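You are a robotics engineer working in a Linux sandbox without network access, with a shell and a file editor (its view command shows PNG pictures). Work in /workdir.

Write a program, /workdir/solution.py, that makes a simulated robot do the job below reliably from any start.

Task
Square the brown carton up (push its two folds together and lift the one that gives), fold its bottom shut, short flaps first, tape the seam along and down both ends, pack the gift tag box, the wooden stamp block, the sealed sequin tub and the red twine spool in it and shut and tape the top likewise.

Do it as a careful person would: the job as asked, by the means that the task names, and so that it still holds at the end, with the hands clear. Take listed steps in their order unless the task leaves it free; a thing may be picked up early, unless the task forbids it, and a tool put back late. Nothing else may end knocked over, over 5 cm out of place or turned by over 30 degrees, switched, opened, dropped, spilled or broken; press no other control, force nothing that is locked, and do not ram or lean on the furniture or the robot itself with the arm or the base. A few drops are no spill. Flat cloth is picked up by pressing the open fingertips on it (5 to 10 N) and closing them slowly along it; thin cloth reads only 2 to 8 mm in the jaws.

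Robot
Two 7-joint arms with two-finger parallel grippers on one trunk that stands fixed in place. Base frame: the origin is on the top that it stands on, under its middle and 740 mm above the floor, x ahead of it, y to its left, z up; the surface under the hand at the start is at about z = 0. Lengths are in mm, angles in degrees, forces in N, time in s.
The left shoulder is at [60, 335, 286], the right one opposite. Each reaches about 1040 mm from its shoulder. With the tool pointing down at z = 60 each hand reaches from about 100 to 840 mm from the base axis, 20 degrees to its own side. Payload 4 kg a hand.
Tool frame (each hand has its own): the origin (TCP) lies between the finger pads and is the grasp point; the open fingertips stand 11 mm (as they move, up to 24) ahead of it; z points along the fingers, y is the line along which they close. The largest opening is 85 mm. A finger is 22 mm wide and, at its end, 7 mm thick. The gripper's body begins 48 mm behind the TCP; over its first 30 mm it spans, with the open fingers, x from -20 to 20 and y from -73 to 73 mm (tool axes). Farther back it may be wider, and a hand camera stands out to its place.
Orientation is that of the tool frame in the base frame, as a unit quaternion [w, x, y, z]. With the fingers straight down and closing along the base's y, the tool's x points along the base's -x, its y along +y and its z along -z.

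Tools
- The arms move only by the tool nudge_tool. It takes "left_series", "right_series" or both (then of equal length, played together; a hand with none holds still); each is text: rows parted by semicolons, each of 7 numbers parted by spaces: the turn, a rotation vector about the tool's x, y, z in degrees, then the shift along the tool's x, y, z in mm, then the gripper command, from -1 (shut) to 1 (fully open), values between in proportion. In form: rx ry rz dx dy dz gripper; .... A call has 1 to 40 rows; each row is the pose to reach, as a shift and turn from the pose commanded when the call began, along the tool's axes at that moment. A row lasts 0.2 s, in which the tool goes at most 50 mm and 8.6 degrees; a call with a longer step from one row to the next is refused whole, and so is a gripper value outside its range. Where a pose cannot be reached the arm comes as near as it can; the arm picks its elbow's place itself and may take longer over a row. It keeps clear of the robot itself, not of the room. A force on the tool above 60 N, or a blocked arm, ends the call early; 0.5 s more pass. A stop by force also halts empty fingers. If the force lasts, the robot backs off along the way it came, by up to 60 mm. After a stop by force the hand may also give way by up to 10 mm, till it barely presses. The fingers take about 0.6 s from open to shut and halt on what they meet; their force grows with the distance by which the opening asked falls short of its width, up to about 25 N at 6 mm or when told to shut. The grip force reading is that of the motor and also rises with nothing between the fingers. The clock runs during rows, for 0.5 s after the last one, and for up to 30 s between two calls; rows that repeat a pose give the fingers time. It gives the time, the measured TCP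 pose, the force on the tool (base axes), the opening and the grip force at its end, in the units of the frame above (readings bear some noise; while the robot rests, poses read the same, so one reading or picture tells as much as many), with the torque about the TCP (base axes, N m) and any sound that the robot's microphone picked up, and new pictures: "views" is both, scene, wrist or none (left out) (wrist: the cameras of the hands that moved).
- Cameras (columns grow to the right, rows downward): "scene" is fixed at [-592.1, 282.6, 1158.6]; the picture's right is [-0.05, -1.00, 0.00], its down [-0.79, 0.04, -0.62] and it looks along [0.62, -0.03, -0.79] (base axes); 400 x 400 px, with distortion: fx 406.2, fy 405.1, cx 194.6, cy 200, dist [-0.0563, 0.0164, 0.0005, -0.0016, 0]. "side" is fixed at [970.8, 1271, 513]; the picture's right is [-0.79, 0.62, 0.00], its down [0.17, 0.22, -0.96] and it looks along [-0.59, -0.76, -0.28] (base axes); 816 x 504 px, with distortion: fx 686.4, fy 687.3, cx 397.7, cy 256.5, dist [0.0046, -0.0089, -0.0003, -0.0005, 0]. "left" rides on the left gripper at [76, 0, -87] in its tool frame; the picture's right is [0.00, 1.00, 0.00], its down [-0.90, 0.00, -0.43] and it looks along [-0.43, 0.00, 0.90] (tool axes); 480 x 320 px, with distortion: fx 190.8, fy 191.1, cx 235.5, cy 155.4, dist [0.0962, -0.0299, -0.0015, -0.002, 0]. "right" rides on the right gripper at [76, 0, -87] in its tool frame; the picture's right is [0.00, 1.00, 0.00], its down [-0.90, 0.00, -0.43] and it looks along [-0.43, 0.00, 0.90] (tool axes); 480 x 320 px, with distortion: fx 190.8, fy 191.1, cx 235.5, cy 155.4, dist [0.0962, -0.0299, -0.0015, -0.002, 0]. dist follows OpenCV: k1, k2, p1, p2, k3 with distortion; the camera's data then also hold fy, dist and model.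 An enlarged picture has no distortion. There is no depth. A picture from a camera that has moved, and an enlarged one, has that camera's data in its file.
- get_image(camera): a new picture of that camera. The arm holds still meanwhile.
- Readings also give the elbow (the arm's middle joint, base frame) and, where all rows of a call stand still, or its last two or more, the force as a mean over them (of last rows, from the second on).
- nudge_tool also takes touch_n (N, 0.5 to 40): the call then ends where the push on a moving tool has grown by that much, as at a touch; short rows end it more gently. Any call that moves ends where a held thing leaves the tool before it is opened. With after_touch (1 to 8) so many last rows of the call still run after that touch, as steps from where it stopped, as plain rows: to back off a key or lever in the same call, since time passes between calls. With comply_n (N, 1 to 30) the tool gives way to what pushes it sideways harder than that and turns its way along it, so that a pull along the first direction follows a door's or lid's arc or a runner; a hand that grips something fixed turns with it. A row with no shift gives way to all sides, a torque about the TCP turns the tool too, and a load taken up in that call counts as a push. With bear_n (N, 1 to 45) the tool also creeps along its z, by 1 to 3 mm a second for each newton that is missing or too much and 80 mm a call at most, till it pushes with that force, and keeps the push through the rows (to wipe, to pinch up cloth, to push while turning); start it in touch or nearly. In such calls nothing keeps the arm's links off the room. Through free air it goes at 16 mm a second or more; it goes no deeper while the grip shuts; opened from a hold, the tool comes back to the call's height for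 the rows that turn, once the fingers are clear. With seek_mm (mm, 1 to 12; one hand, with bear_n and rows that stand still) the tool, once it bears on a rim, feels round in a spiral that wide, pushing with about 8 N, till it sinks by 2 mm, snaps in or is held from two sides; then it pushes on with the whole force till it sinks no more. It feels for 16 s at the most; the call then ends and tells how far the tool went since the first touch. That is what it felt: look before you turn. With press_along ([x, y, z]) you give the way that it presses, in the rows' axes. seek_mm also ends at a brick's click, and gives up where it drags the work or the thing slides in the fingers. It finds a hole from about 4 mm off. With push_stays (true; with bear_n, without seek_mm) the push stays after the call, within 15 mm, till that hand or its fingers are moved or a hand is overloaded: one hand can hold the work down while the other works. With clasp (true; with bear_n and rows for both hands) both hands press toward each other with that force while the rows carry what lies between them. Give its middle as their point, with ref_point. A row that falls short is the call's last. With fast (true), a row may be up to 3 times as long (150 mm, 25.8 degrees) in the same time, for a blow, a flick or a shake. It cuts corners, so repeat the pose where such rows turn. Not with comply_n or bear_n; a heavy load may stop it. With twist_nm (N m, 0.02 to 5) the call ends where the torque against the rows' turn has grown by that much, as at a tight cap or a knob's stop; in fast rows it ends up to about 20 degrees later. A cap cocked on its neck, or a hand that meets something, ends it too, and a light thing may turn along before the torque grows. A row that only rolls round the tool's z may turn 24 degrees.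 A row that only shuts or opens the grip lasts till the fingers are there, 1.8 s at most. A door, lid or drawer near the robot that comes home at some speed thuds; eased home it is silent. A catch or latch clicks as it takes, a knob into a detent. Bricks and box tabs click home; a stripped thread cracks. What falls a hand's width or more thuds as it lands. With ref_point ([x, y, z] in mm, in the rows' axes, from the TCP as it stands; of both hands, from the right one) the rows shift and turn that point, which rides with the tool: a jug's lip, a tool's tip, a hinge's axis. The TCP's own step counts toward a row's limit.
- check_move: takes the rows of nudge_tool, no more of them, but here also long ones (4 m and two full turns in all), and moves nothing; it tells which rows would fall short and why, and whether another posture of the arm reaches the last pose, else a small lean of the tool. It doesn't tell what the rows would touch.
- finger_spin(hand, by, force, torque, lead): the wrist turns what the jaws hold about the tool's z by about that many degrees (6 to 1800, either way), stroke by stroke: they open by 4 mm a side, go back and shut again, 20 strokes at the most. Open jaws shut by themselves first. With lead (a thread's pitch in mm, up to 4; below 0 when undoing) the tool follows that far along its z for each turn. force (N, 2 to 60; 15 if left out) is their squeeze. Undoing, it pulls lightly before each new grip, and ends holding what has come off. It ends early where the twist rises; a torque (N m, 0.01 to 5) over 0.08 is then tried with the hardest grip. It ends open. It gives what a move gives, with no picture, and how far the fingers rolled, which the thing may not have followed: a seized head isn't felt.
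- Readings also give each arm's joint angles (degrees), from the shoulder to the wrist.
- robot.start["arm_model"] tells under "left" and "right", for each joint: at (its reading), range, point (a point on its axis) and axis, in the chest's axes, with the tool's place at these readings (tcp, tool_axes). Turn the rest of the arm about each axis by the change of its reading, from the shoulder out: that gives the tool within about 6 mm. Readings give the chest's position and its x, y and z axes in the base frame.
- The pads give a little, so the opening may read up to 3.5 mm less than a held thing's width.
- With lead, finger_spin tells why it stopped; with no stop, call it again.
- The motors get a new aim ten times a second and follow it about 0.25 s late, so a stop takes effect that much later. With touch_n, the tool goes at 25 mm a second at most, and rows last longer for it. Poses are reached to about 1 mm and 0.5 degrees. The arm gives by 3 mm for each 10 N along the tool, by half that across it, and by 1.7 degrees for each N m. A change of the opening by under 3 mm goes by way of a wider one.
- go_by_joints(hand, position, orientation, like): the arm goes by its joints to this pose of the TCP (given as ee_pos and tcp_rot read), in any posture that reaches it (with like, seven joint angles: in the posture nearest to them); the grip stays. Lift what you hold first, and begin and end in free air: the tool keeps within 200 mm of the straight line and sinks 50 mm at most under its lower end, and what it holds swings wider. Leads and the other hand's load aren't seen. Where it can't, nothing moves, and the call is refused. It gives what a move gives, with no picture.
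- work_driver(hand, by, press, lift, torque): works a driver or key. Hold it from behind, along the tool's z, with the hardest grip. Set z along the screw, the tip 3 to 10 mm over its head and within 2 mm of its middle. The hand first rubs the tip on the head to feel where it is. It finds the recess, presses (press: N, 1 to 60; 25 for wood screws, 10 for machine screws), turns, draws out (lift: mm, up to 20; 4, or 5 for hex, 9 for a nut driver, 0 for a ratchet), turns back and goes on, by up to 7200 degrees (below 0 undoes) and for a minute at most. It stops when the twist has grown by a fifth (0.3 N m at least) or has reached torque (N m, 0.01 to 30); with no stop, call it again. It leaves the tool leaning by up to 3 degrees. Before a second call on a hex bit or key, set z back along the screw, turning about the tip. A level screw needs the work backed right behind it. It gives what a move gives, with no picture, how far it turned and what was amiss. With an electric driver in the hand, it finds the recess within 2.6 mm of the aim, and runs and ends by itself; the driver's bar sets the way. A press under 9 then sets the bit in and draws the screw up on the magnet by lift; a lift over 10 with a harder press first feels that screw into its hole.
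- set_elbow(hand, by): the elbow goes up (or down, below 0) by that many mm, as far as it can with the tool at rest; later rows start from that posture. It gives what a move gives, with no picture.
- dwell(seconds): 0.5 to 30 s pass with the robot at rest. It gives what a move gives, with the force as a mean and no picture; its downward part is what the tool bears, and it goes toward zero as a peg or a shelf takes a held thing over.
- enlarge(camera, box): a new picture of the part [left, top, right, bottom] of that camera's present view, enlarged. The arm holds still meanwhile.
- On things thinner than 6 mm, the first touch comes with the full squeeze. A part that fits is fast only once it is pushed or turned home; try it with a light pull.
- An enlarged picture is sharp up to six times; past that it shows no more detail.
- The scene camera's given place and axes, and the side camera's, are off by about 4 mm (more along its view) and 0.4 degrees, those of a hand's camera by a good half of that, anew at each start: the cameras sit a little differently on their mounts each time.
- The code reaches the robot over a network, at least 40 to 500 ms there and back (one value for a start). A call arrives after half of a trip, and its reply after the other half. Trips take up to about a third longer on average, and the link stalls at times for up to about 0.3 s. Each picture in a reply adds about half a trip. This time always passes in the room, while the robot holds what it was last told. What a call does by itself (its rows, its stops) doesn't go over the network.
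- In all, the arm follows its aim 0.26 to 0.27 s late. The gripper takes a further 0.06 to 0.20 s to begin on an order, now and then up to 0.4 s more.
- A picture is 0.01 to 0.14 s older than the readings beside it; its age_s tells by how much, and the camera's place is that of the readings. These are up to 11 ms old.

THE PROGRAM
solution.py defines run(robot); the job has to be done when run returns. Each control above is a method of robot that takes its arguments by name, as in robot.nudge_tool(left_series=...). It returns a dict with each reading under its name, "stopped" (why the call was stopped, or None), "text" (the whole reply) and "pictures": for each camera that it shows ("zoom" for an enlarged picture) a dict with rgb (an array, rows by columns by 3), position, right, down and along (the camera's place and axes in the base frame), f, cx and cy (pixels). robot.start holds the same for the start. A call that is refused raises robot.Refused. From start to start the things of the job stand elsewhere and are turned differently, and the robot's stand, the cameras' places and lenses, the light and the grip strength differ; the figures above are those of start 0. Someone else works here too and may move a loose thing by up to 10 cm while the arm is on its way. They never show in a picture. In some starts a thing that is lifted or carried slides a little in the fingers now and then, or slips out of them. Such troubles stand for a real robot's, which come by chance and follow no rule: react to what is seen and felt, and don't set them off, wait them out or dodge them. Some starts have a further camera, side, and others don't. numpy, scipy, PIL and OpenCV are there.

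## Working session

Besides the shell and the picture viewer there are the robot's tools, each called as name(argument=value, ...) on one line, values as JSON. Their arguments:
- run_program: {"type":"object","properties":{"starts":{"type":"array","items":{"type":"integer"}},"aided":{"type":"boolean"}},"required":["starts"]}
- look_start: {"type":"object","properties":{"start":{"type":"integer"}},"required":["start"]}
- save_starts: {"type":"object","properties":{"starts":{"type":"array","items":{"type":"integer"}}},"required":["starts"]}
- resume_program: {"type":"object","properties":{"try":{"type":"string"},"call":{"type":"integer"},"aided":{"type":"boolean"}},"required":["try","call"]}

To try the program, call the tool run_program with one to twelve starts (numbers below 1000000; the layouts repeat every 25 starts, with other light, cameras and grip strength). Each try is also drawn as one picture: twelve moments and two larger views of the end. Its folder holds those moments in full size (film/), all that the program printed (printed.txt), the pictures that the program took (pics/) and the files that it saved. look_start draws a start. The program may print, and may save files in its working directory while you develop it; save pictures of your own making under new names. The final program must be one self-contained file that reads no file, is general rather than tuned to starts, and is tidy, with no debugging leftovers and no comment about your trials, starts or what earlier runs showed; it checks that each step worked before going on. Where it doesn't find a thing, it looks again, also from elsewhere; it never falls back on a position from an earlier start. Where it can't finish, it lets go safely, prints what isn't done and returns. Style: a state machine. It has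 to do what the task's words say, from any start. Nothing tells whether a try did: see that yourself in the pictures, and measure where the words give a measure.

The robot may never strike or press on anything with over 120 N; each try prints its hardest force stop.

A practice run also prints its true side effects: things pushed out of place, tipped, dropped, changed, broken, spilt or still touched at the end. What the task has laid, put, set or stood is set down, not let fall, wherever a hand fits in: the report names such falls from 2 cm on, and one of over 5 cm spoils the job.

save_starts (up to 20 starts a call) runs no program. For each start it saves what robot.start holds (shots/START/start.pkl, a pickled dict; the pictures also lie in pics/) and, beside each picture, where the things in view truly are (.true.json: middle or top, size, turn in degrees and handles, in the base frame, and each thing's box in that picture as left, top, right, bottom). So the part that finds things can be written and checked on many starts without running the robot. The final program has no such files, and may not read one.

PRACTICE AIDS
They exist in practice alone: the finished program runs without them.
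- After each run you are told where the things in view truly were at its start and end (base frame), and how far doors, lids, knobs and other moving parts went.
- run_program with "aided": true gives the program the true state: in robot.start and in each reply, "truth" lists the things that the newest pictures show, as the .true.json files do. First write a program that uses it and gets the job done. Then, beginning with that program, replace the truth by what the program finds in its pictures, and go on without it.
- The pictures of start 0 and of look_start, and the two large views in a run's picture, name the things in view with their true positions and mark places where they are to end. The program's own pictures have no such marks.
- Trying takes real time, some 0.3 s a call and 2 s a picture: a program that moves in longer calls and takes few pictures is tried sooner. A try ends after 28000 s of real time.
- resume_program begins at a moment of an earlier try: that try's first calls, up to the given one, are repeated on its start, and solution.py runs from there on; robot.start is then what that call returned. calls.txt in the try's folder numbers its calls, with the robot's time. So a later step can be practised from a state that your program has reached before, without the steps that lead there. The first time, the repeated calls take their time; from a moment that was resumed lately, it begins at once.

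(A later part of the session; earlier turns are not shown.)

```bash
cd /workdir && sed -n 273,500p src/g_job.py
```

```text
    def slide_tray(self, goal):
        """Pinches the tray's rim and slides the tray to goal."""
        rig, hand, tray = self.rig, self.left, self.tray
        carton = self.carton.outline(*(FLAT if self.stance == 'flat' else STANDING))
        way = self.floor.way(TRAY, tray, goal, [carton, *self.floor.posts])
        pull = unit(tray.local(goal.centre) + 1e-6)
        half_x, half_y = TRAY[0][1] - 2, TRAY[1][1] - 2
        rim = [(side * half_x, y, 90) for side in (1, -1) for y in np.linspace(-110, 110, 9)]
        rim += [(x, side * half_y, 0) for side in (1, -1) for x in np.linspace(-70, 70, 5)]
        rim.sort(key=lambda point: abs(point[0] * pull[1] - point[1] * pull[0]) - .2 * (point[:2] @ pull[:2]))
        solids = [solid for name in self.items for solid in rig.scenery[name]]
        grips = [((x, y, TRAY_FLOOR + 2.5), turn + flip, 24) for x, y, turn in rim for flip in (0, 180)]
        grips = [grip for least, most in ((11, math.inf), (3, 11)) for grip in grips
                 if least < hand_room(grip_pose(tray, *grip), 24, solids) <= most]
        _, poses = self.reach_to_slide([hand], way, grips, tuple(self.items))
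        goal = way[len(poses) - 1]
        rig.go(hand, shifted(poses[0], UP * 70))
        if rig.go(hand, poses[0], touch_n=8) and hand.pose[0][2] > poses[0][0][2] + 3:
            raise Trouble('the fingers land on something beside the rim')
        rig.grip(hand, SHUT)
        if not 1.2 < hand.width < 9:
            raise Trouble('the rim is not in the fingers')
        rig.go(hand, *[pose[:2] for pose in poses[1:]], mm=12, deg=3)
        rig.grip(hand, 24)
        self.rise(hand, 110)
        self.tray, self.items = goal, {name: goal.along_with(tray, spot) for name, spot in self.items.items()}
        self.furnish()

    def carry_carton(self, stance):
        """Lifts the carton between the fingertips and sets it down at the station, in that stance.

        To roll it by a quarter turn about its length, both hands spin about their own axes.
        """
        rig, hands, carton = self.rig, (self.left, self.right), self.carton
        spin = SPIN * (stance != self.stance)
        low, down = STANCES[self.stance][0], STANCES[stance][0]
        high = ROLL_HEIGHT if spin else low + 12
        drift = ROLL_DRIFT * bool(spin)
        goal, firsts, paths = STATION.moved(*-drift[:2]), [], {}

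        def play(*stops, **options):
            poses = [[clasp_pose(spot, side, height, first + turn, gap) for spot, height, turn, gap in stops]
                     for side, first in zip((1, -1), firsts)]
            return rig.move(dict(zip(hands, poses)), **options)

        def squeeze():
            return (self.left.force - self.right.force) @ carton.x / 2

        way = [(carton, low + 110, 0, 30), (carton, low, 0, 18), (carton, low, 0, 0), (carton, high, 0, 0)]
        way += [(goal, high, turn, 0) for turn in sweep(0, spin * 1.08, 8)]
        way += [(goal, down, spin, 0), (goal, down, spin, 20), (goal, down + 110, spin, 40)]
        for hand, side in zip(hands, (1, -1)):
            starts = (-55, -45, -70, -85, -100) if spin else (0, 45, -45, 90, -90)
            choices = [[clasp_pose(spot, side, height, first + turn, gap) for spot, height, turn, gap in way]
                       for first in starts]
            paths[hand] = rig.choose(hand, choices, ignoring=('carton', 'other arm'))
            firsts.append(next(first for first, poses in zip(starts, choices) if poses is paths[hand]))
        self.reach_both(paths, ('carton',))
        if play(way[1], touch_n=5):
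            raise Trouble('the hands land on the carton')
        gap = -1.0
        for _ in range(5):
            play((carton, low, 0, gap), mm=5)
            if squeeze() > 6.5:
                break
            gap -= min(3.0, (8 - squeeze()) / 2)
        else:
            raise Trouble('the hands find no hold on the carton')
        self.carton = STATION
        play((carton, high, 0, gap), *[(goal, high, turn, gap) for turn in sweep(0, spin, 8)], mm=15)
        for _ in range(2 * bool(spin and squeeze() > 3)):
            tilt = find_tilt(rig.sight(self.left), STATION, high + drift[2], stance)
            print('tilt', tilt, 'spin', spin, 'squeeze', squeeze())
            if abs(tilt) < 1.5:
                break
            spin = min(spin - tilt * SPIN / 90, SPIN * 1.08)
            play((goal, high, spin, gap))
        if squeeze() > 3:
            high = down - drift[2] - 6
            play((goal, high + 16, spin, gap), mm=15)
            play((goal, high, spin, gap), mm=4)
        play((goal, high, spin, 20), mm=5)
        play((goal, high + 110, spin, 40))

    # ------------------------------------------------------------------ handling the tape gun

    def work_area(self):
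        return [STATION.outline((-170, 170), (-130, 150)), self.tray.outline(*TRAY)]

    def gun_way(self, hand, hold, spot, lie, least):
        """The hand's way up from the gun that lies so at that spot, or None if no way leaves that much room."""
        if norm(spot.centre - hand.chain.base) > 680:
            return None
        ways = gun_lifts(spot, lie, hold)[:1 if least > 0 else None]
        bench = self.bench.block(*BENCH, (-200, -12), 'bench')
        ignoring = ('handle', 'other arm') if spot is self.gun else ('handle', 'gun', 'other arm')
        number = self.rig.best(hand, ways, least, least, ignoring=ignoring, shape=hand_balls(52), later=[bench])
        return None if number is None else ways[number]

    def within_reach(self, hand, spot):
        return bool(self.gun_way(hand, GUN_GRIP, spot, LIES_FLAT, -10))

    def gun_place(self, hand, side, hold):
        """Where the hand is to lay the gun: where it belongs, or else in the clear, where it is easily taken up again."""
        goal, lie = self.gun_rest or self.gun_home, GUN_TURNED[side]
        if not side and self.gun_way(hand, hold, goal, lie, -10):
            return goal
        self.clearings = self.clearings or self.floor.clearings(GUN_ROLLING, goal, self.work_area())
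        rests = lie if side_up(lie) else LIES_FLAT
        return next((spot for spot in self.clearings if self.gun_way(hand, hold, spot, lie, 10)
                     and any(self.gun_way(taker, GUN_GRIP, spot, rests, 15) for taker in (self.left, self.right))), None)

    def gun_grasp(self, hands):
        """A hand, a side of the gun and a lean with which it can be taken up and laid down again, or None."""
        sides = sorted({0, side_up(self.lie)})
        for side, lean, hand, least in itertools.product(sides, (50, 25, 0), hands, (10, -10)):
            if self.gun_way(hand, gun_hold(side, lean), self.gun, self.lie, least if side == sides[-1] else 10) \
                    and self.gun_place(hand, side, gun_hold(side)):
                return hand, side, lean
        return None

    def lift_gun(self, hand, side=0, lean=50):
        """Takes the gun up. Its weight turns it in the fingers till the handle rests on the palm."""
        rig, lifts = self.rig, gun_lifts(self.gun, self.lie, gun_hold(side, lean))
        grip = lifts[0][0]
        near = shifted(grip, UP * 50 if side == side_up(self.lie) else grip[1][:, 2] * -50)
        self.reach(hand, [(*shifted(near, UP * 60), 52), near, grip, shifted(grip, UP * 160)], ignoring=('handle', 'gun'))
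        if not self.handled and self.gun.near(self.gun_home, 40, 15):
            self.gun_home = self.gun
        self.handled = True
        rig.go(hand, near)
        if rig.go(hand, grip, touch_n=8) and norm(hand.pose[0] - grip[0]) > 6:
            raise Trouble('the fingers land on the tape gun')
        rig.grip(hand, SHUT)
        if abs(hand.width - HANDLE[side % 2]) > 5:
            raise Trouble('the handle is not in the fingers')
        self.side, self.hold, self.gun, self.fallen = side, gun_hold(side), None, None
        hand.load, hand.weight = gun_in_hand(self.hold), GUN_WEIGHT
        self.furnish()
        rig.go(hand, *rig.choose(hand, lifts, enough=15, least=-30, like=hand.q)[1:], mm=15)
        if lean < 50:
            rig.wait(3)

    def gun_has_slid(self, hand):
        """Sees how the gun sits in the fingers, and notes it if that has changed."""
        hold = find_hold(self.rig.sight(hand), hand.measured, self.hold)
        if not hold or norm((ROLLER - hold[0]) @ hold[1] - (ROLLER - self.hold[0]) @ self.hold[1]) < 11:
            return False
        hand.load, self.hold = gun_in_hand(hold), hold
        return True

    def lay_gun(self, hand):
        """Lays the gun down: flat, or as near to that as the hand's hold on it allows."""
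        rig, lie, spot = self.rig, GUN_TURNED[self.side], self.gun_place(hand, self.side, self.hold)
        if not spot:
            raise NoWay('there is no room for the tape gun')
        ways, tipped = [way[::-1] for way in gun_lifts(spot, lie, self.hold)], bool(self.side)
        later = [self.bench.block(*BENCH, (-200, -25), 'bench')] * tipped
        *down, grip = rig.choose(hand, ways, enough=15, least=-30, ignoring=('other arm',), later=later)
        self.reach(hand, down + [grip] * tipped, later=later)
        rig.go(hand, *down[1:], mm=20)
        rig.go(hand, shifted(grip, UP * -12), touch_n=3 if tipped else 5)
        hand.load, hand.weight, self.hold, self.gun, self.lie = None, 0.0, None, spot, lie
        rig.grip(hand, 52)
        away = shifted(hand.pose, hand.pose[1][:, 2] * -70 * tipped)
        rig.go(hand, away, shifted(away, UP * 110), mm=20 if tipped else 45)
        self.furnish()


# ---------------------------------------------------------------------------------------------- the job

class Job(Worker):
    """The state machine. Each state is a method that returns the name of the next one."""

    VISITS = 8          # how often a state may be entered before the job has got any further

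    def __init__(self, robot):
        super().__init__(robot)
        self.done = []
        self.tilt, self.aside, self.former = 0, None, None
        self.strokes, self.unchecked = 0, False

    def run(self, state='survey'):
        visits = collections.Counter()
        while state:
            stage = state, self.stance, len(self.done)
            visits[stage] += 1
            if visits[stage] > self.VISITS * (4 if state == 'review' else 1):
                state = 'give_up'
            try:
                state = self.enter(state)
            except Trouble as trouble:
                print(f'{state}: {trouble}')
                state = 'recover'

    def enter(self, state):
        return getattr(self, state)()

    def to_pack(self):
        return [item for item in ITEMS if item.name not in self.done]

    def leaflet_in_way(self):
        places = [STATION.outline(*STANDING)] + ([self.tray_home.outline(*TRAY)] if 'top' in self.done else [])
        return any(apart(place, self.leaflet.outline(*LEAFLET))
                   < min(apart(place, self.leaflet_goal.outline(*LEAFLET)) - 10, 40) for place in places)

    # ------------------------------------------------------------------ states: deciding and recovering

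    def review(self):
        """Sees what has come of the carton, and names the step that is due."""
        if self.hold:
            return 'put_gun_down'
        if self.left.load is not None:
            return 'stow'
        if not self.leaflet:
            return 'survey'
        if self.stance in STANCES and 'top' not in self.done:
            self.look_at_carton(self.former)
            self.former = None
        if self.leaflet_in_way():
            return 'shift_leaflet'
        if not self.gun:
            return 'seek_gun'
        step = self.due()
        astray = step != 'take_gun' and not self.gun.near(self.gun_rest or self.gun_home, 30, 15)
        return 'bring_gun' if astray or side_up(self.lie) else step
```

```bash
cd /workdir && sed -n 500,715p src/g_job.py
```

```text
    def due(self):
        if 'top' in self.done:
            return 'make_way'
        if self.unchecked:
            return 'check_tape'
        if self.stance == 'flat':
            return 'clear_tray'
        if self.stance not in SHUTTING or SHUTTING[self.stance] in self.done:
            return 'roll'
        if not self.carton.near(STATION, 22, 9):
            return 'centre_carton'
        if self.stance == 'upright' and self.to_pack():
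            return 'pick'
        if min(self.flaps[:2]) < 55:
            return 'splay_long' if 3.5 < max(self.flaps[2:]) < 30 else 'fold_short'
        return 'fold_long' if min(self.flaps[2:]) < 35 else 'take_gun'

    def recover(self):
        """After trouble: gets the hands clear, and sees whether the leaflet still stands where it did."""
        for hand in (self.left, self.right):
            if hand.load is not None and hand.width < EMPTY:
                self.fallen = Spot(hand.measured[0] + hand.measured[1] @ hand.load[:, :3].mean(0), 0)
                hand.load, hand.weight, self.hold = None, 0.0, None
            self.back_off(hand)
        if self.leaflet and self.left.load is None and self.right.load is None:
            self.look_at_leaflet()
        return 'review'

    def give_up(self):
        """Sets down what the hands hold, takes them clear and tells what is left."""
        for hand in (self.left, self.right):
            try:
                if hand.weight:
                    self.lay_gun(hand)
                elif hand.load is not None:
                    self.rig.go(hand, shifted(hand.pose, -UP * hand.pose[0][2]), touch_n=4)
                    hand.load = None
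                self.back_off(hand)
            except Trouble as trouble:
                print(f'giving up: {trouble}')
        steps_left = [text for step, text in STEPS.items() if step not in self.done]
        print('Not done:', '; '.join(steps_left))

    def finish(self):
        self.rest(self.left)
        self.rest(self.right)
        print('The carton is packed, shut and taped.')

    # ------------------------------------------------------------------ states: getting ready

    def survey(self):
        """Finds the bench, then the leaflet, the flat carton and the tray on it."""
        left, feet = self.left, vec(self.left.chain.base, self.right.chain.base)
        self.furnish()
        self.rise(left, max(0, 380 - left.pose[0][2]))
        if not self.bench:
            views = self.views_of(feet[0] + vec(360, 90, 0), 530, left, 100)
            self.bench = self.look('bench', views, lambda sight: find_bench(sight, feet)).spot
            self.furnish()
        middle = self.bench.moved(np.mean(BENCH[0]), np.mean(BENCH[1]))
        views = self.views_of(middle.at(y=90), 520, left, middle.yaw + 90) + self.views_round((-640, -400))
        seen = {}

        def find(sight):
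            for name, finder in (('leaflet', find_leaflet), ('carton', find_sleeve)):
                seen[name] = seen.get(name) or finder(sight, middle, 330)
            return all(seen.values())

        self.look('leaflet and the carton', views, find)
        self.leaflet, self.carton = seen['leaflet'].spot, seen['carton'].spot
        self.leaflet_goal = leaflet_place(self.leaflet)
        self.furnish()
        return 'review'

    def shift_leaflet(self):
        """Pinches the leaflet's board and slides it to where it leaves room for the work."""
        rig, leaflet, goal = self.rig, self.leaflet, self.leaflet_goal
        choices = [[(grip[0] - grip[1][:, 2] * 48, grip[1], 44), grip, end, shifted(end, end[1][:, 2] * -48)]
                   for grip, end in zip(leaflet_grips(leaflet), leaflet_grips(goal))]
        options = [(hand, rig.best(hand, choices, least=4, ignoring=('leaflet', 'other arm')))
                   for hand in (self.right, self.left)]
        hand, number = next((option for option in options if option[1] is not None), (None, None))
        if hand is None:
            raise NoWay('no hand can take hold of the leaflet')
        _, grip, end, away = choices[number]
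        self.reach(hand, choices[number], ignoring=('leaflet',))
        if rig.go(hand, grip, touch_n=3):
            raise Trouble('the fingers land on the leaflet')
        rig.grip(hand, SHUT)
        print('board', hand.width, hand.force)
        rig.go(hand, end, mm=6, deg=2)
        print('board', hand.width, hand.force)
        rig.grip(hand, 44)
        rig.go(hand, away, mm=15)
        self.leaflet = goal
        self.furnish()
        self.look_at_leaflet()
        return 'review'

    def seek_gun(self):
        views = self.views_round(self.bench.local(self.fallen.centre)[:2] if self.fallen else (BENCH[0][0], 0))
        if self.fallen:
            views = self.views_of(self.fallen.centre, 390) + views
        self.look_for_gun(views)
        self.gun_home = self.gun_home or self.gun
        return 'review'

    def clear_tray(self):
        """Slides the tray out of the way of the work, until it is seen to be."""
        tray = self.look_at_tray(ITEMS)
        self.tray_home = self.tray_home or tray
        goal = self.floor.parking(tray, self.carton)
        if goal.near(tray, 25, 8):
            return 'place_flat'
        self.slide_tray(goal)
        return 'clear_tray'

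    def place_flat(self):
        """Slides the flat carton to where there is room to open it, until it is seen to be there."""
        flat = self.look_at_sleeve((0, 30, 55, 80) if self.opened > 8 else (0,))
        if self.leaflet_in_way():
            return 'shift_leaflet'
        goal = self.floor.flat_place()
        if self.opened > 8 or flat.near(goal, 18, 4) and apart(flat.outline(*FLAT), self.floor.leaflet) > 5:
            return 'square_up'
        way = self.floor.way(FLAT, flat, goal, [self.tray.outline(*TRAY)])
        points = (-60, 0), (-160, 0), (20, 0), (70, 0), (0, -70), (0, 70), (70, -70), (-160, -70), (-160, 70)
        self.drag((self.right, self.left), way, [(x, y, 8) for x, y in points])
        return 'place_flat'

    # ------------------------------------------------------------------ states: the carton

    def square_up(self):
        """Pushes the folds together, lifts the one that gives and folds the carton past square, as it springs back."""
        rig, left, right, flat = self.rig, self.left, self.right, self.carton
        slide = np.clip(flat.local(STATION.at(x=55))[0], -135, 0)
        ajar = self.opened * (self.opened > 8)
        route = [(ajar, 0, 0), (40, 0, 0), (58, 20, .2 * slide), (90, 38, .4 * slide), (FOLD_PAST, FOLD_PAST - 88, slide)]
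        if ajar:
            route[1:] = [(ajar + 24, 3, 0), *[stage for stage in route if stage[0] > ajar + 34]]
        lowering = [fold_poses(flat, 116, tipped, slide)[0] for tipped in sweep(34, 1, 3)]
        start = fold_poses(flat, *route[0])
        over = [shifted(pose, flat.x * side * 14 + UP * 130) for pose, side in zip(start, (1, -1))]
        end = lowering[-1], shifted(fold_poses(flat, 116, 36, slide)[1], flat.x * -50)
        self.reach_both(dict(zip((left, right), zip(over, *[fold_poses(flat, *stage) for stage in route], end))))
        self.feel_bench(left, shifted(start[0], flat.x * 14))
        if ajar:
            rig.go(right, shifted(start[1], flat.x * -14), mm=15)
        else:
            self.feel_bench(right, shifted(start[1], flat.x * -14))
        rig.go(left, shifted(left.pose, flat.x * -14), mm=6)
        if not rig.go(right, shifted(right.pose, flat.x * 40), touch_n=2 if ajar else 6):
            raise Trouble('the fingertips do not meet the fold')
        flat, self.opened = flat.moved(x=BITE), 45

        def follow(*corners):
            stages = np.concatenate([np.linspace(a, b, int(np.abs(np.subtract(b, a)).max() / 4) + 2)[1:]
                                     for a, b in zip(corners, corners[1:])])
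            rig.move(dict(zip((left, right), zip(*[fold_poses(flat, *stage, BITE) for stage in stages]))))

        if not ajar:
            low = right.pose
            rig.go(right, *[low] * 10, shifted(low, UP * 54), mm=3, bear_n=33, press_along=(flat.x @ low[1]).tolist())
            follow((22, 0, 0), route[1])
            if -right.force @ flat.x > 24:
                raise Trouble('the fold did not give')
            del route[0]
        self.carton = flat.moved(x=slide / 2)
        follow(*route)
        if -right.force @ flat.x < 3:
            raise Trouble('the carton has slipped from between the hands')
        rig.wait(6)
        follow(route[-1], (116, 36, slide))
        lowering = [shifted(pose, flat.x * BITE) for pose in lowering]
        rig.move({left: lowering, right: steps(right.pose, shifted(right.pose, flat.x * -50), len(lowering))})
        rig.go(left, shifted(left.pose, flat.x * 25 + UP * 15), shifted(left.pose, flat.x * 60 + UP * 180), mm=25)
        self.carton = flat.moved(x=slide)
        return 'check_square'

    def check_square(self):
        self.rig.scenery['carton'] = carton_solids(self.carton, 'tube')
        sleeve = self.look_at_sleeve((88, 60))
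        print('opened', self.opened)
        if self.opened < 66:
            return 'square_up'
        self.carton, self.stance = sleeve.moved(x=-SHORT_WALL / 2 * cos(self.opened)), 'tube'
        self.done.append('square')
        self.furnish()
        return 'roll'

    def roll(self):
        """Turns the carton on by a quarter turn about its length."""
        stances = list(STANCES)
        after = stances[stances.index(self.stance) + 1]
        former, self.former = (self.stance, (90,) * 4 if self.stance == 'bottom up' else (0,) * 4), (after, (0,) * 4)
        self.carry_carton(after)
        self.stance, self.flaps, self.former = after, (0,) * 4, former
        self.furnish()
        return 'review'

    def centre_carton(self):
        self.carry_carton(self.stance)
        self.furnish()
        return 'review'

    def splay_long(self):
        """Bends the long flaps outward a little, so that the short ones pass between them."""
        carton, middle = self.carton, STANCES[self.stance][0]
        for hand, side, angle in zip((self.left, self.right), (1, -1), self.flaps[2:]):
            choices = [edge_poses(carton, middle, side, x * side, leaning(heading(carton.yaw + lean), 12 * side,
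                                                                         camera=heading(carton.yaw + camera)), angle, -12)
                       for x, lean, camera in itertools.product((30, 60), (0, 60), (90, -90))]
            above, *poses = self.rig.choose(hand, [[shifted(poses[0], UP * 40), *poses] for poses in choices],
                                            ignoring=('carton', 'other arm'), enough=12)
            self.reach(hand, [above, *poses], ignoring=('carton',))
```

```bash
cd /workdir && cat src/d_things.py dev/x7.py; cat runs/075_start117/log.txt | head -80
```

```text
# ---------------------------------------------------------------------------------------------- the things
# Bench, leaflet and carton share one convention: x runs along the bench toward the left arm, y toward its front.

BENCH = (-1280, 0), (-780, 0)           # from the left end of its front edge
BENCH_PARTS = (-250, -200), (-640, -220), (-1020, -90), (-250, -520), (-1020, -480)
LEAFLET, LEAFLET_SLOPE = ((-210, 210), (-96, 96)), 60
TRAY = (-100, 100), (-140, 140)
TRAY_RIM, TRAY_FLOOR = 10, 4
FLAT = (-260, 110), (-125.5, 125.5)     # from the middle of the wall that stays on the bench
LONG_WALL, SHORT_WALL, FLAP = 220, 150, 75
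HALF_LENGTH, HALF_WIDTH = 112, 77       # from the carton's middle to the hinges of its flaps
SHORT_HINGE, LONG_HINGE, LID = 48, 52, 52   # heights over the middle of the walls
OPEN_END = 127
# For each way that the carton stands: the height of its walls' middle, and how far it reaches in y and z.
STANCES = {'tube': (78, (-OPEN_END, OPEN_END), 158), 'bottom up': (OPEN_END, (-79, 79), 2 * OPEN_END),
           'on its side': (78, (-LID, OPEN_END), 158), 'upright': (LID, (-79, 79), LID + OPEN_END)}
SHUTTING = {'bottom up': 'bottom', 'upright': 'top'}
FLAP_RESTS = (0, 81), (0, 81), (0, 53, 90), (0, 53, 90)     # as made, folded and sprung back, taped down
STANDING = (-HALF_LENGTH - 3, HALF_LENGTH + 3), (-HALF_WIDTH - 2, HALF_WIDTH + 2)
FLOOR = 8

# The tape gun's frame: the origin is in the handle, x points to the nose and z up when it lies flat.
GUN, GUN_ROLLING = ((-55, 252), (-47, 82)), ((-62, 255), (-80, 80))
ROLLER, ROLLER_RADIUS = vec(238, -33, 0), 11
GUN_PARTS = {'handle': box((-58, 69), (-9, 12), (-14, 14)), 'roll': drum(128, 28, 53, -24, 24),
             'hub': drum(128, 28, 37, 26), 'under hub': drum(128, 28, 37, -26), 'knob': drum(128, 28, 12, 30),
             'roller': drum(*ROLLER[:2], ROLLER_RADIUS, -24, 24),
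             'plate': np.c_[[54, 54, 158, 238, 231, 158], [-14, 40, 40, -28, -38, -25], [-29] * 6]}
GUN_BALLS = vec([-40, 0, 0, 20], [-10, 0, 0, 20], [190, -10, 0, 35], [235, -28, 0, 32],
                *[[133 + 26 * cos(angle), 27 + 26 * sin(angle), 0, 33] for angle in range(0, 360, 72)])
HANDLE = 21, 28                         # its width and its height
GUN_WEIGHT = 4.3
# How the gun lies: rolled about its handle, its nose raised, and so far off the bench. It can rest in five ways.
GUN_LIES = LIES_FLAT, _, _, _, ON_NOSE = (0, 0, 0), (90, 7, 0), (180, 4, 0), (-90, 22, 0), (-90, -48, 0)
# For each side that it may be held from: how it is set down so that it can be taken up from its top side next.
GUN_TURNED = LIES_FLAT, (30, -6, 0), ON_NOSE, ON_NOSE


def gun_frame(gun, lie):
    """The gun's origin and axes when it lies at that spot in that way."""
    rolled, raised, off = lie
    turn = rot(Y, -raised) @ rot(X, rolled)
    return gun.at(z=off - min((part @ turn[2]).min() for part in GUN_PARTS.values())), gun.axes @ turn


def side_up(lie):
    """Which of the gun's sides is up; 0 is its top side."""
    return round(lie[0] / 90) % 4


def gun_hold(side, lean=50):
    """The hand's pose in the gun's frame, on the handle from that side. At a lean of 50 the handle rests on the palm."""
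    turn = rot(X, -90 * side)
    return turn @ vec(30, 0, (2, 8, 5, 2)[side]), turn @ leaning(-X, lean, camera=X)


GUN_GRIP = gun_hold(0)


def gun_in_hand(hold):
    """Balls that wrap the gun, in the frame of a hand that has this pose on it."""
    return np.c_[(GUN_BALLS[:, :3] - hold[0]) @ hold[1], GUN_BALLS[:, 3]]


class Item:
    """A thing to pack: its size and looks, its place along the carton and what it stands on there, and how it is held.

    The hand leans by `lean` toward the carton's middle and grips at `hold`: so far along its length and so high.
    """

    def __init__(self, name, size, colour, round_, place, support, lean, hold):
        self.name, self.size, self.colour, self.round = name, size, colour, round_
        self.place, self.support, self.lean, self.hold = place, support, lean, vec(hold[0], 0, hold[1])
        self.symmetry = 0 if round_ else 90 if size[0] == size[1] else 180

    def grip(self, spot, base):
        """The pose of the hand that holds it when it stands at that spot and height."""
        return spot.place(self.hold) + UP * base, leaning(spot.x, self.lean)

    def in_hand(self):
        """Balls that wrap it, in the frame of the hand that holds it."""
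        length, width, height = self.size
        centres = vec(*[(x, 0, height / 2) for x in ((width - length) / 2, (length - width) / 2)]) - self.hold
        return np.c_[centres @ leaning(vec(1, 0, 0), self.lean), [36, 36]]


ITEMS = [Item('gift tag box', (110, 54, 32), 'teal', False, 50, 0, 15, (15, 31)),
         Item('wooden stamp block', (52, 52, 24), 'wood', False, 58, 32, 15, (0, 25)),
         Item('sealed sequin tub', (44, 44, 50), 'pink', True, -82, 0, 21, (0, 38)),
         Item('red twine spool', (45, 45, 60), 'red', True, -32, 0, 10, (0, 44))]

STEPS = {'square': 'squaring the carton up', 'bottom': 'shutting and taping its bottom',
         **{item.name: f'packing the {item.name}' for item in ITEMS},
         'top': 'shutting and taping its top', 'tidy': 'putting the tape gun and the tray back'}


def room_solids(bench):
    (end, _), (back, _) = BENCH
    return [bench.block((end, 1000), (back, 0), (-200, 0), 'bench'),
            bench.block((end - 500, 1000), (back - 500, back), (-800, 2000), 'wall'),
            bench.block((end - 500, end + 5), (back, 2000), (-800, 2000), 'wall'),
            bench.block((end, 50), (back, back + 250), (730, 1100), 'shelf')]


def leaflet_solids(leaflet):
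    foot, top = leaflet.at(y=96), leaflet.at(y=96 - 306 * cos(LEAFLET_SLOPE), z=306 * sin(LEAFLET_SLOPE))
    board = Block((foot + top) / 2, vec(210, 4, norm(top - foot) / 2), axes(top - foot, leaflet.x), 'leaflet')
    return [board, leaflet.block((-135, 135), (-96, 26), (0, 120), 'leaflet'),
            leaflet.block(*LEAFLET, (0, 3), 'leaflet')]


def carton_solids(carton, stance):
    _, ys, top = STANCES[stance]
    return [carton.block((-HALF_LENGTH - 3, HALF_LENGTH + 3), ys, (0, top), 'carton')]


def item_solids(item, spot):
    length, width, height = item.size
    return [spot.block((-length / 2, length / 2), (-width / 2, width / 2), (0, TRAY_FLOOR + height), item.name)]


def gun_solids(gun, lie):
    origin, frame = gun_frame(gun, lie)
    centres, radii = origin + GUN_BALLS[:, :3] @ frame.T, GUN_BALLS[:, 3]
    return [Balls(centres[:2], radii[:2], 'handle'), Balls(centres[2:], radii[2:], 'gun')]



DROPS = [(-80, -60, -45, 150, -100, -20), (-120, -80, -60, 110, -115, -35), (-60, -120, -100, 170, 60, -10), (-150, -60, -30, 120, -70, 20)]
def SETUP(job):
    rig, h = job.rig, job.left
    for u, v, yaw, z, rolled, raised in DROPS:
        try:
            job.look_at_gun(h); job.lift_gun(h)
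            spot = Spot(((u + v) / 2 ** .5, (u - v) / 2 ** .5), yaw)
            pose = placed((spot.at(z=z + 60), spot.axes @ rot(Y, -raised) @ rot(X, rolled)), GUN_GRIP)
            job.reach(h, [pose]); load = h.load; h.load = None
            rig.grip(h, 85); rig.go(h, shifted(h.pose, -70 * h.pose[1][:, 2])); rig.grip(h, 0); h.load = load
        except Trouble as t:
            print('setup: %s' % t)
        print('== DROP', u, v, yaw, z, rolled, raised)
        state = 'recover'; DEV['troubles'] = -2
        for _ in range(16):
            try: state = job.enter(state)
            except Trouble as t: print(f'{state}: {t}'); state = 'recover'
            if state in ('take_gun', None): break
        if not state: break
    DEV['entered'] += ['hold_seam']
    return 'hold_seam'
#361 t902 n l [-167.9 -127.3  220.8] F [-0.1  0.4  0.3] w86 [ 14 -79 -77  94 -37  71 -56]  
#362 t903 g l [-167.7 -130.   221.2] F [ 0.2 -0.4 -0.6] w86 [ 15 -74 -84  94 -30  68 -62]  
    seen tape gun  [-169.4 -129.6] yaw -44.0  share 0.83 n 123 err [ 4.7 -1.1  1. ]
#364 t905 n l [-168.9  -99.   140.2] F [ 0.1 -0.1  0.4] w52 [ 12 -80 -90 100 -37  58 -62]  
#365 t907 n l [-169.6 -100.6   81.9] F [-0.4  0.9  0.5] w52 [ 12 -85 -95 100 -42  55 -64]  
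#366 t910 n l [-169.1  -99.6   30.2] F [ 0.4 -0.4  0. ] w52 [ 11 -89 -99  99 -46  53 -67]  
#367 t912 n l [-169.3  -99.4   30.1] F [-0.4  0.   1.6] w24 [ 11 -89 -99  99 -46  53 -67]  
#368 t915 n l [-198.4 -100.4  191. ] F [-0.9  0.4 -0.3] w24 [  9 -76 -86  92 -34  64 -61]  
setup: no free way for the left arm
== DROP -80 -60 -45 150 -100 -20
== recover at call 368, t 915 cpu 2
    truth: carton [421, 111, 52] yaw -139 tilt 90, back B=90, back T=52.2, front B=90, front T=53, left T=88.8, left wall=87.5, right B=89.7, right T=88.7
#370 t917 n r [292.8  79.4 242.1] F [-0.6  0.3 -0.6] w0 [ -83  -40 -111   88  126  -78  114]  
== review at call 370, t 917 cpu 2
== put_gun_down at call 370, t 917 cpu 2
    in hand [-22.6   0.4 -25.4] [ 37.5 -16.6  46.3] planned [-20.8   0.  -21.7] [ 38.4 -17.   47.4]
#372 t919 n l [-197.6 -100.   190.7] F [-0.4 -0.1  0.2] w24 [  9 -75 -88  92 -32  64 -62]  
#373 t921 n l [-167.5  -99.5   46.4] F [-0.6  0.8 -0.3] w24 [ 12 -87 -98 100 -44  52 -66]  
#374 t923 n l [-167.1  -99.6   30. ] F [-0.5 -0.2  1.7] w24 [  12  -89 -100  100  -45   51  -67]  stopped in row 1 (left hand): touch
#375 t924 n l [-167.1  -99.6   29.9] F [ 0.1  0.5 -0.6] w52 [  12  -89 -100  100  -45   51  -67]  
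#376 t926 n l [-167.7  -99.3  139.3] F [-0.4 -0.6  0.1] w52 [ 13 -79 -91 100 -37  57 -62]  
#377 t927 n l [-169.2 -130.9  221.7] F [ 0.1 -0.5 -0.3] w85 [ 16 -73 -84  94 -30  67 -62]  
    seen tape gun  [-168.  -129.2] yaw -44.5  share 0.86 n 128 err [ 4.4 -0.5  0.5]
== review at call 378, t 927 cpu 3
#379 t932 n l [ 96.7 -73.5 269.2] F [-0.1 -0.5  0.5] w85 [ 33 -29 -44 126 -20  67 -26]  
#380 t935 g l [ 94.5 -72.5 268.5] F [-0.1 -0.3  0.1] w85 [  7 -45 -44 126 -33  81   1]  
#381 t939 n l [433.1 -35.9 408.4] F [ 0.1 -1.1 -0.6] w85 [  0 -12   6  99  -4  94  18]  
#382 t941 g l [432.7 -35.3 408.4] F [-0.4  0.6 -0.1] w85 [-28 -12 -14  98  -9  95  26]  
#383 t943 n l [424.5  32.  391.9] F [-0.4  0.3  0.4] w85 [-17  -6 -24  96  -3  90  38]  
    seen carton upright [425.4  37. ] yaw 41.0 [78.7 78.3 51.1 62.1] share 0.89 n 157 err [ 2.8 -2.8  0. ]
    truth: carton [421, 111, 52] yaw -139 tilt 90, back B=90, back T=52.2, front B=90, front T=53, left B=89.7, left T=88.8, left wall=87.5, right B=89.7, right T=88.7
#385 t946 n l [230.4 -56.8 455.6] F [-0.3 -0.4  0.8] w85 [-20 -36 -26  96 -15 113  22]  
#386 t948 g l [230.4 -55.2 454.3] F [-0.4 -0.1 -1. ] w85 [ -1 -31 -24  96 -11 109   6]  
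#387 t950 n l [  54.6 -149.1  377.6] F [-0.2  0.8 -0.1] w85 [ 16 -32 -45 106 -31 106 -17]  
#388 t951 g l [  53.5 -148.4  377.9] F [0.3 0.3 0.1] w85 [  9 -36 -44 106 -33 110 -10]  
#389 t955 n l [-168.  -130.4  221.2] F [-0.3 -0.4 -0.2] w85 [ 14 -82 -73  95 -42  75 -52]  
#390 t957 g l [-168.  -129.5  221.5] F [0.4 0.1 0. ] w85 [ 12 -88 -65  95 -48  81 -46]  
    seen tape gun  [-168.2 -128.5] yaw -44.3  share 0.83 n 123 err [ 5.2 -0.7  0.7]
#392 t959 n l [-167.8  -98.4  140.2] F [-0.4 -0.3  0.4] w52 [ 10 -95 -71 100 -56  74 -47]  
#393 t960 n l [-168.3  -97.9   81.3] F [-0.6 -0.3 -0.4] w52 [  11 -101  -76  101  -61   72  -50]  
#394 t963 n l [-168.1 -100.1   30.5] F [ 0.  -0.1 -1. ] w52 [  12 -105  -80  100  -65   70  -53]  
#395 t964 n l [-168.2 -100.1   30.4] F [0.  0.6 0. ] w23 [  12 -105  -80  100  -65   70  -53]  
#396 t968 n l [-196.9  -96.4  191.8] F [ 0.1 -0.3  0. ] w23 [  7 -90 -68  93 -52  77 -46]  
setup: no free way for the left arm
== DROP -120 -80 -60 110 -115 -35
== recover at call 396, t 968 cpu 7
    truth: carton [421, 111, 52] yaw -139 tilt 90, back B=90, back T=52.2, front B=90, front T=53, left T=88.8, left wall=87.5, right B=89.7, right T=88.7
== review at call 397, t 968 cpu 7
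== put_gun_down at call 397, t 968 cpu 7
    in hand [-23.6  -0.  -25.1] [ 38.1 -16.5  46.2] planned [-20.8   0.  -21.7] [ 38.4 -17.   47.4]
#399 t969 n l [-197.8 -100.3  190.5] F [-0.2  0.1  0.9] w23 [  7 -90 -68  92 -52  77 -47]  
#400 t972 n l [-167.2  -99.7   45.8] F [-0.8 -1.   0.4] w23 [  12 -104  -78  101  -64   71  -52]  
#401 t974 n l [-167.2 -100.7   30.1] F [ 0.4 -0.1  1.6] w23 [  12 -106  -80  100  -65   70  -53]  stopped in row 1 (left hand): touch
#402 t975 n l [-167.2 -100.7   30. ] F [-0.2  0.1  0.2] w52 [  12 -106  -80  100  -65   70  -53]  
#403 t977 n l [-165.5  -99.9  140.6] F [-0.5 -0.2  0. ] w52 [ 11 -95 -72 100 -55  73 -47]  
#404 t978 n l [-167.7 -131.3  220.9] F [0.1 0.  0.6] w85 [ 12 -88 -65  95 -48  80 -46]  
    seen tape gun  [-168.  -129.4] yaw -44.5  share 0.85 n 126 err [ 4.2 -0.4  0.5]
== review at call 405, t 978 cpu 9
#406 t983 n l [265.7 -11.  404.8] F [-1.6 -0.4  0.5] w85 [ 16 -30 -14 108  -8  88 -24]  
#407 t985 g l [267.2 -11.5 405.5] F [-0.1  0.6 -0.5] w85 [ -7 -34 -20 108 -16  92  -7]  
#408 t987 n l [426.7  36.9 393.8] F [ 0.3 -0.1 -0.2] w85 [  0  -5 -10  96  -1  90  35]  
#409 t988 g l [425.5  36.3 392.7] F [-0.5  0.5  0.3] w85 [-21  -6 -28  95  -2  90  37]  
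    seen carton upright [424.4  36.8] yaw 41.1 [78.5 77.9 51.8 57.9] share 0.85 n 150 err [ 1.8 -2.7  0.1]
    truth: carton [421, 111, 52] yaw -139 tilt 90, back B=90, back T=52.2, front B=90, front T=53, left B=89.7, left T=88.8, left wall=87.5, right B=89.7, right T=88.7
#411 t996 n l [-168.5 -130.3  222.3] F [ 0.4  0.1 -0.1] w85 [  5 -99 -48  94 -60  95 -37]  
#412 t998 g l [-167.9 -129.8  221.5] F [ 0.1  0.4 -0.8] w85 [ 12 -88 -64  95 -49  81 -46]  
    seen tape gun  [-168.1 -129. ] yaw -44.3  share 0.83 n 123 err [ 4.6 -0.5  0.7]
#414 t1000 n l [-167.7  -98.4  140.2] F [0.1 0.1 0.8] w52 [ 10 -96 -71 100 -56  74 -47]  
#415 t1002 n l [-166.9  -98.8   81.7] F [-0.4 -0.6  0.1] w52 [  11 -101  -76  101  -61   72  -49]  
#416 t1004 n l [-167.2  -99.3   30.9] F [-0.3  0.  -0.3] w52 [  12 -106  -79  100  -66   71  -53]  
#417 t1006 n l [-167.6 -100.    30.8] F [-0.8 -0.4 -1. ] w23 [  12 -106  -79  100  -66   71  -53]  
#418 t1009 n l [-198.2  -99.2  191.1] F [-0.1  0.1  1.2] w23 [  7 -90 -68  92 -52  78 -47]  
#419 t1012 n l [ -86.  -104.1  225.8] F [0.8 0.1 1.4] w23 [ 34 -80 -79 125 -37  40  30]  
#420 t1015 g l [ -85.2 -104.4  225.7] F [ 0.4  0.2 -0.2] w23 [ 34 -67 -91 125 -11  32   2]  
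#421 t1016 n l [ -85.5 -104.2  226.1] F [0.1 1.2 4.2] w85 [ 34 -67 -91 125 -11  32   2]  
#422 t1017 n l [ -68.2 -164.5  257.5] F [0.6 0.  4.7] w85 [ 44 -67 -86 120  -7  46  -2]  
#423 t1019 n l [ -68.2 -164.6  257.4] F [-0.6 -0.6  4.8] w0 [ 44 -67 -86 120  -7  46  -2]  
== DROP -60 -120 -100 170 60 -10
== recover at call 423, t 1019 cpu 12
    truth: carton [421, 111, 52] yaw -139 tilt 90, back B=90, back T=52.2, front B=90, front T=53, left T=88.8, left wall=87.5, right B=89.7, right T=88.7
```

```bash
cd /workdir && sed -n 80,130p runs/075_start117/log.txt; cat dev/vis.py
```

```text
    truth: carton [421, 111, 52] yaw -139 tilt 90, back B=90, back T=52.2, front B=90, front T=53, left T=88.8, left wall=87.5, right B=89.7, right T=88.7
#425 t1023 n r [-24.4 227.2 300.7] F [-0.1  0.3  0.5] w0 [-63 -15 -77 116 159 -96 102]  
#426 t1027 n l [148.7 -99.1 227.1] F [0.6 0.2 0.3] w85 [  7 -14 -99 125   4  72  58]  
#427 t1029 g l [ 149.3 -100.2  227.1] F [ 0.1 -0.9 -0.3] w85 [  9 -34 -79 125 -10  74  85]  
#428 t1032 n l [220.6 158.4 401.3] F [-0.4  0.2  0.3] w85 [  1  14 -67  82  13  92 158]  
#429 t1033 g l [220.4 159.5 401.2] F [0.4 0.1 0. ] w85 [ -3  19 -79  82  19  94 151]  
    seen leaflet  [219.1 238.1] yaw 45.1  share 0.86 n 249 err [-0.8  1.6  0.1]
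== review at call 430, t 1033 cpu 17
#431 t1044 n l [367.7  65.1 408.4] F [-1.3  0.4  0. ] w85 [-21  -3 -43  90  -2  95 -28]  
#432 t1046 g l [368.4  65.9 407. ] F [ 0.2 -0.1 -0.4] w85 [-52  -7 -66  90  -6  95 -20]  
#433 t1050 n l [424.5  38.  393. ] F [ 0.4  0.2 -0.1] w85 [ -94  -32  -59   95  -27  102 -101]  
#434 t1052 g l [424.5  37.5 392.9] F [-0.7  0.  -0.4] w85 [ -86  -24  -62   95  -21   97 -112]  
    seen carton upright [420.5  32.5] yaw 40.9 [78.  79.2 53.7 54.1] share 0.87 n 179 err [-2.5  1.3 -0.1]
    truth: carton [421, 111, 52] yaw -139 tilt 90, back B=90, back T=52.2, front B=90, front T=53, left T=88.8, left wall=87.5, right B=89.7, right T=88.7
== seek_gun at call 435, t 1052 cpu 18
#436 t1056 n l [ 57.4 -35.2 270.9] F [-0.1 -0.6  0.5] w85 [-15 -51 -37 132 -51  93 -85]  
#437 t1058 g l [ 56.9 -36.3 271.1] F [-0.1  0.3  0. ] w85 [  12  -35  -40  132  -45   69 -106]  
#438 t1059 n l [  25.2 -141.3  243.7] F [-0.4  0.8  0. ] w85 [ 28 -44 -33 144 -54  72 -95]  
#439 t1061 g l [  24.  -141.1  243.7] F [0.6 0.8 0.1] w85 [  41  -38  -33  143  -52   61 -104]  
    seen tape gun  [  15.4 -171. ] yaw -87.2 [-88.9  17.8  -1.2] share 0.69 n 82 err [-0.7  2.1 -1.2]
== review at call 440, t 1061 cpu 34
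#441 t1079 n l [421.3  30.1 393.4] F [ 0.8  0.8 -0.6] w85 [ 22  -7   9  97   1  90 -69]  
#442 t1080 g l [419.2  32.4 393.4] F [ 0.2 -1.3 -0.3] w85 [ 15  -7   3  97   0  90 -69]  
    seen carton upright [422.9  32.7] yaw 41.2 [75.2 77.6 54.4 52.9] share 0.85 n 188 err [-0.   1.3  0.2]
    truth: carton [421, 111, 52] yaw -139 tilt 90, back B=90, back T=52.2, front B=90, front T=53, left T=88.8, left wall=87.5, right B=89.7, right T=88.7
== bring_gun at call 443, t 1080 cpu 35
#444 t1085 n l [  42.6 -125.6  284.5] F [-0.4 -1.2  0.3] w85 [  19  -44  -40  126  -40   85 -111]  
    seen tape gun  [  14.8 -172.5] yaw -86.4 [-88.5  19.1  -0.7] share 0.79 n 93 err [-1.4  0.6 -0.4]
#446 t1098 n l [  -0.6 -566.7  309.8] F [ 0.4 -0.3 -0.1] w85 [  57  -72  -69   66  -39  105 -100]  
#447 t1100 g l [  -1.5 -566.2  307.5] F [ 1.  -0.3 -0.5] w85 [  58  -68  -76   66  -34  102 -104]  
#448 t1118 n r [-143.3  120.2  236.2] F [-1.2  0.4  0.1] w52 [-34 -34 -85 124 152 -97  95]  
#449 t1120 g r [-143.   120.7  234.4] F [ 0.9 -0.1  0.5] w52 [ -43  -16 -110  125  158  -85   73]  
#450 t1125 n r [  -2.9 -151.8  158.3] F [ 0.5 -0.5 -0.1] w52 [ -44  -58 -112   72  135  -99   21]  
#451 t1127 g r [  -3.6 -151.7  158.6] F [ 0.3 -0.3  0. ] w52 [ -40  -71  -87   73  118 -114   31]  
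#452 t1128 n r [  -4.6 -152.4   98.2] F [-0.1 -0.1 -0.6] w52 [ -40  -72  -97   76  120 -104   30]  
#453 t1131 n r [  -2.9 -151.4   49. ] F [-0.4  0.1 -0.1] w52 [ -40  -76  -99   78  116 -100   31]  
#454 t1133 n r [  -2.7 -151.2   48.9] F [-0.5  0.1  0.1] w34 [ -40  -76  -99   78  116 -100   30]  
bring_gun: the handle is not in the fingers
== recover at call 454, t 1133 cpu 62
    truth: carton [421, 111, 52] yaw -139 tilt 90, right B=89.7, right T=88.7
#456 t1135 n r [  -2.7 -151.2   48.9] F [ 0.1  0.1 -0.2] w48 [ -40  -76  -99   78  116 -100   31]  
#457 t1139 n r [  -3.1 -150.6  129.1] F [-1.1 -0.4 -0.3] w48 [ -40  -68  -97   75  123 -105   29]  
#458 t1147 n l [217.2 157.3 406. ] F [ 0.  -0.4  0.2] w85 [ -67  -20  -92   82  -21   97 -162]  
#459 t1148 g l [218.9 157.7 401.3] F [-0.6  0.3 -0.5] w85 [ -68  -28  -82   82  -28  101 -153]  
    seen leaflet  [219.4 238.3] yaw 45.0  share 0.89 n 255 err [-0.5  1.4  0. ]
== review at call 460, t 1148 cpu 66
#461 t1153 n l [423.3  33.4 392.6] F [0.1 0.5 0.8] w85 [ -62  -12  -56   95  -10   91 -129]  
    seen carton upright [420.8  32.6] yaw 40.9 [78.5 78.4 53.9 53.7] share 0.87 n 177 err [-2.2  1.3 -0.1]
    truth: carton [421, 111, 52] yaw -139 tilt 90, back B=90, back T=52.2, front B=90, front T=53, left T=88.8, left wall=87.5, right B=89.7, right T=88.7
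== bring_gun at call 462, t 1153 cpu 67
#463 t1157 n r [-251.4 -368.   333.4] F [-0.4  1.7 -0.2] w48 [ -29  -55 -103   32  109 -109   26]  
exec(open('/workdir/dev/off.py').read())
from PIL import Image, ImageDraw
def views(kind, pat='0[4-9]*'):
    out=[]
    for f in sorted(glob.glob('/workdir/runs/%s/v*_%s.pkl'%(pat,kind))):
        v=pickle.load(open(f,'rb')); v['file']=f; v['tag']=f.split('/')[-2].replace('_start','s')+':'+f.split('/')[-1][1:4]
        v['args']={k:(Spot(x[1],x[2]) if isinstance(x,tuple) and x[0]=='spot' else x) for k,x in v['args'].items()}; out.append(v)
    return out
def sheet(ims,tags=None,cols=4,scale=1,out='/workdir/dev/m.png'):
    ims=[Image.fromarray(np.uint8(np.clip(i,0,255))).convert('RGB') for i in ims]
    if scale!=1: ims=[i.resize((int(i.width*scale),int(i.height*scale)),Image.LANCZOS) for i in ims]
    w=max(i.width for i in ims); h=max(i.height for i in ims); W=Image.new('RGB',(w*min(cols,len(ims)),h*-(-len(ims)//cols)))
    for k,i in enumerate(ims):
        W.paste(i,(k%cols*w,k//cols*h))
        if tags: d=ImageDraw.Draw(W); d.rectangle((k%cols*w,k//cols*h,k%cols*w+6*len(tags[k])+4,k//cols*h+12),fill='black'); d.text((k%cols*w+2,k//cols*h),tags[k],fill='yellow')
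    W.save(out)
import warnings; warnings.simplefilter('ignore')
def sp(t,turn=0): return Spot(t['centre'],t['yaw']+turn)
def draw(s,parts,spot,im=None,c=(0,0,255)):
    im=np.ascontiguousarray(np.clip(s.rgb*170,0,255).astype(np.uint8)) if im is None else im
    if spot is not None:
        o=Outline(s,parts,spot,4)
        for x,y in np.round(s.pixels(o.points(parts,spot))).astype(int):
            if 0<=x<im.shape[1] and 0<=y<im.shape[0]: im[y,x:x+2]=c
    return im
def err(a,b,period=360): return np.r_[b.local(a.centre)[:2],wrap(a.yaw-b.yaw,period)]
def report(name,R):
    ok=[r for r in R if r[1] is not None]; E=np.array([r[2] for r in ok])
    print(name,'found %d/%d'%(len(ok),len(R)),'mean',np.median(E,0),'p90',np.percentile(abs(E),90,axis=0),'max',abs(E).max(0),'share p10/50',np.percentile([r[1].share*100 for r in ok],[10,50]).round(),'doubt p90',np.percentile([r[1].doubt[:3] for r in ok],90,axis=0))
    print('   missing',[r[0] for r in R if r[1] is None][:14]); print('   off',[(r[0],r[2].round().astype(int).tolist(),round(r[1].share,2)) for r in ok if abs(r[2][:2]).max()>7 or abs(r[2][2])>5][:10])
rng=np.random.default_rng(0)
def jitter(s,mm,deg): return s.moved(*rng.uniform(-mm,mm,2)*.7,rng.uniform(-deg,deg))
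CAM=np.array([(0,1,0),(-cos(25.5),0,-sin(25.5)),(-sin(25.5),0,cos(25.5))]).T
def eye_sight(view):
    s=Sight(view); R=s.axes@CAM.T; return Eye().sight(view,(s.position-R@HAND_CAMERA,R),85)
def true_carton(v):
    t=v['all']['brown carton']; guess=v['args']['guess']; s=Spot(t['centre'], guess.yaw + wrap(t['yaw'] - guess.yaw, 180))
    return s.moved(-75*cos(v['all'].get('brown carton left wall', {}).get('now', 90)), {'bottom up': -77, 'upright': 77}.get(v['args']['stance'], 0))
def flaps(v):
    w='bottom' if v['args']['stance'] in('bottom up',) else 'top'
    return [v['all'].get('brown carton %s %s flap'%(n,w),{}).get('now',0) for n in ('left','right','front','back')]
def wviews(pat,kind='*'):
    out=[]
    for f in sorted(glob.glob('/workdir/runs/%s/w*_%s.pkl'%(pat,kind))):
        v=pickle.load(open(f,'rb')); v['file']=f; v['tag']=f.split('/')[-2].replace('_start','s')+':'+f.split('/')[-1][1:4]
        def dec(x): return Spot(x[1],x[2]) if isinstance(x,tuple) and x and isinstance(x[0],str) and x[0]=='spot' else {k:dec(y) for k,y in x.items()} if isinstance(x,dict) else x
        v['args']=dec(v['args']); e=Eye(); e.slips=list(v['slips']); v['s']=e.sight(v['view'],v['pose'],v['width']); out.append(v)
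    return out
def true_gun(v): t=v['all']['teal tape gun']; return Spot(t['handles'][0],t['yaw'])
```

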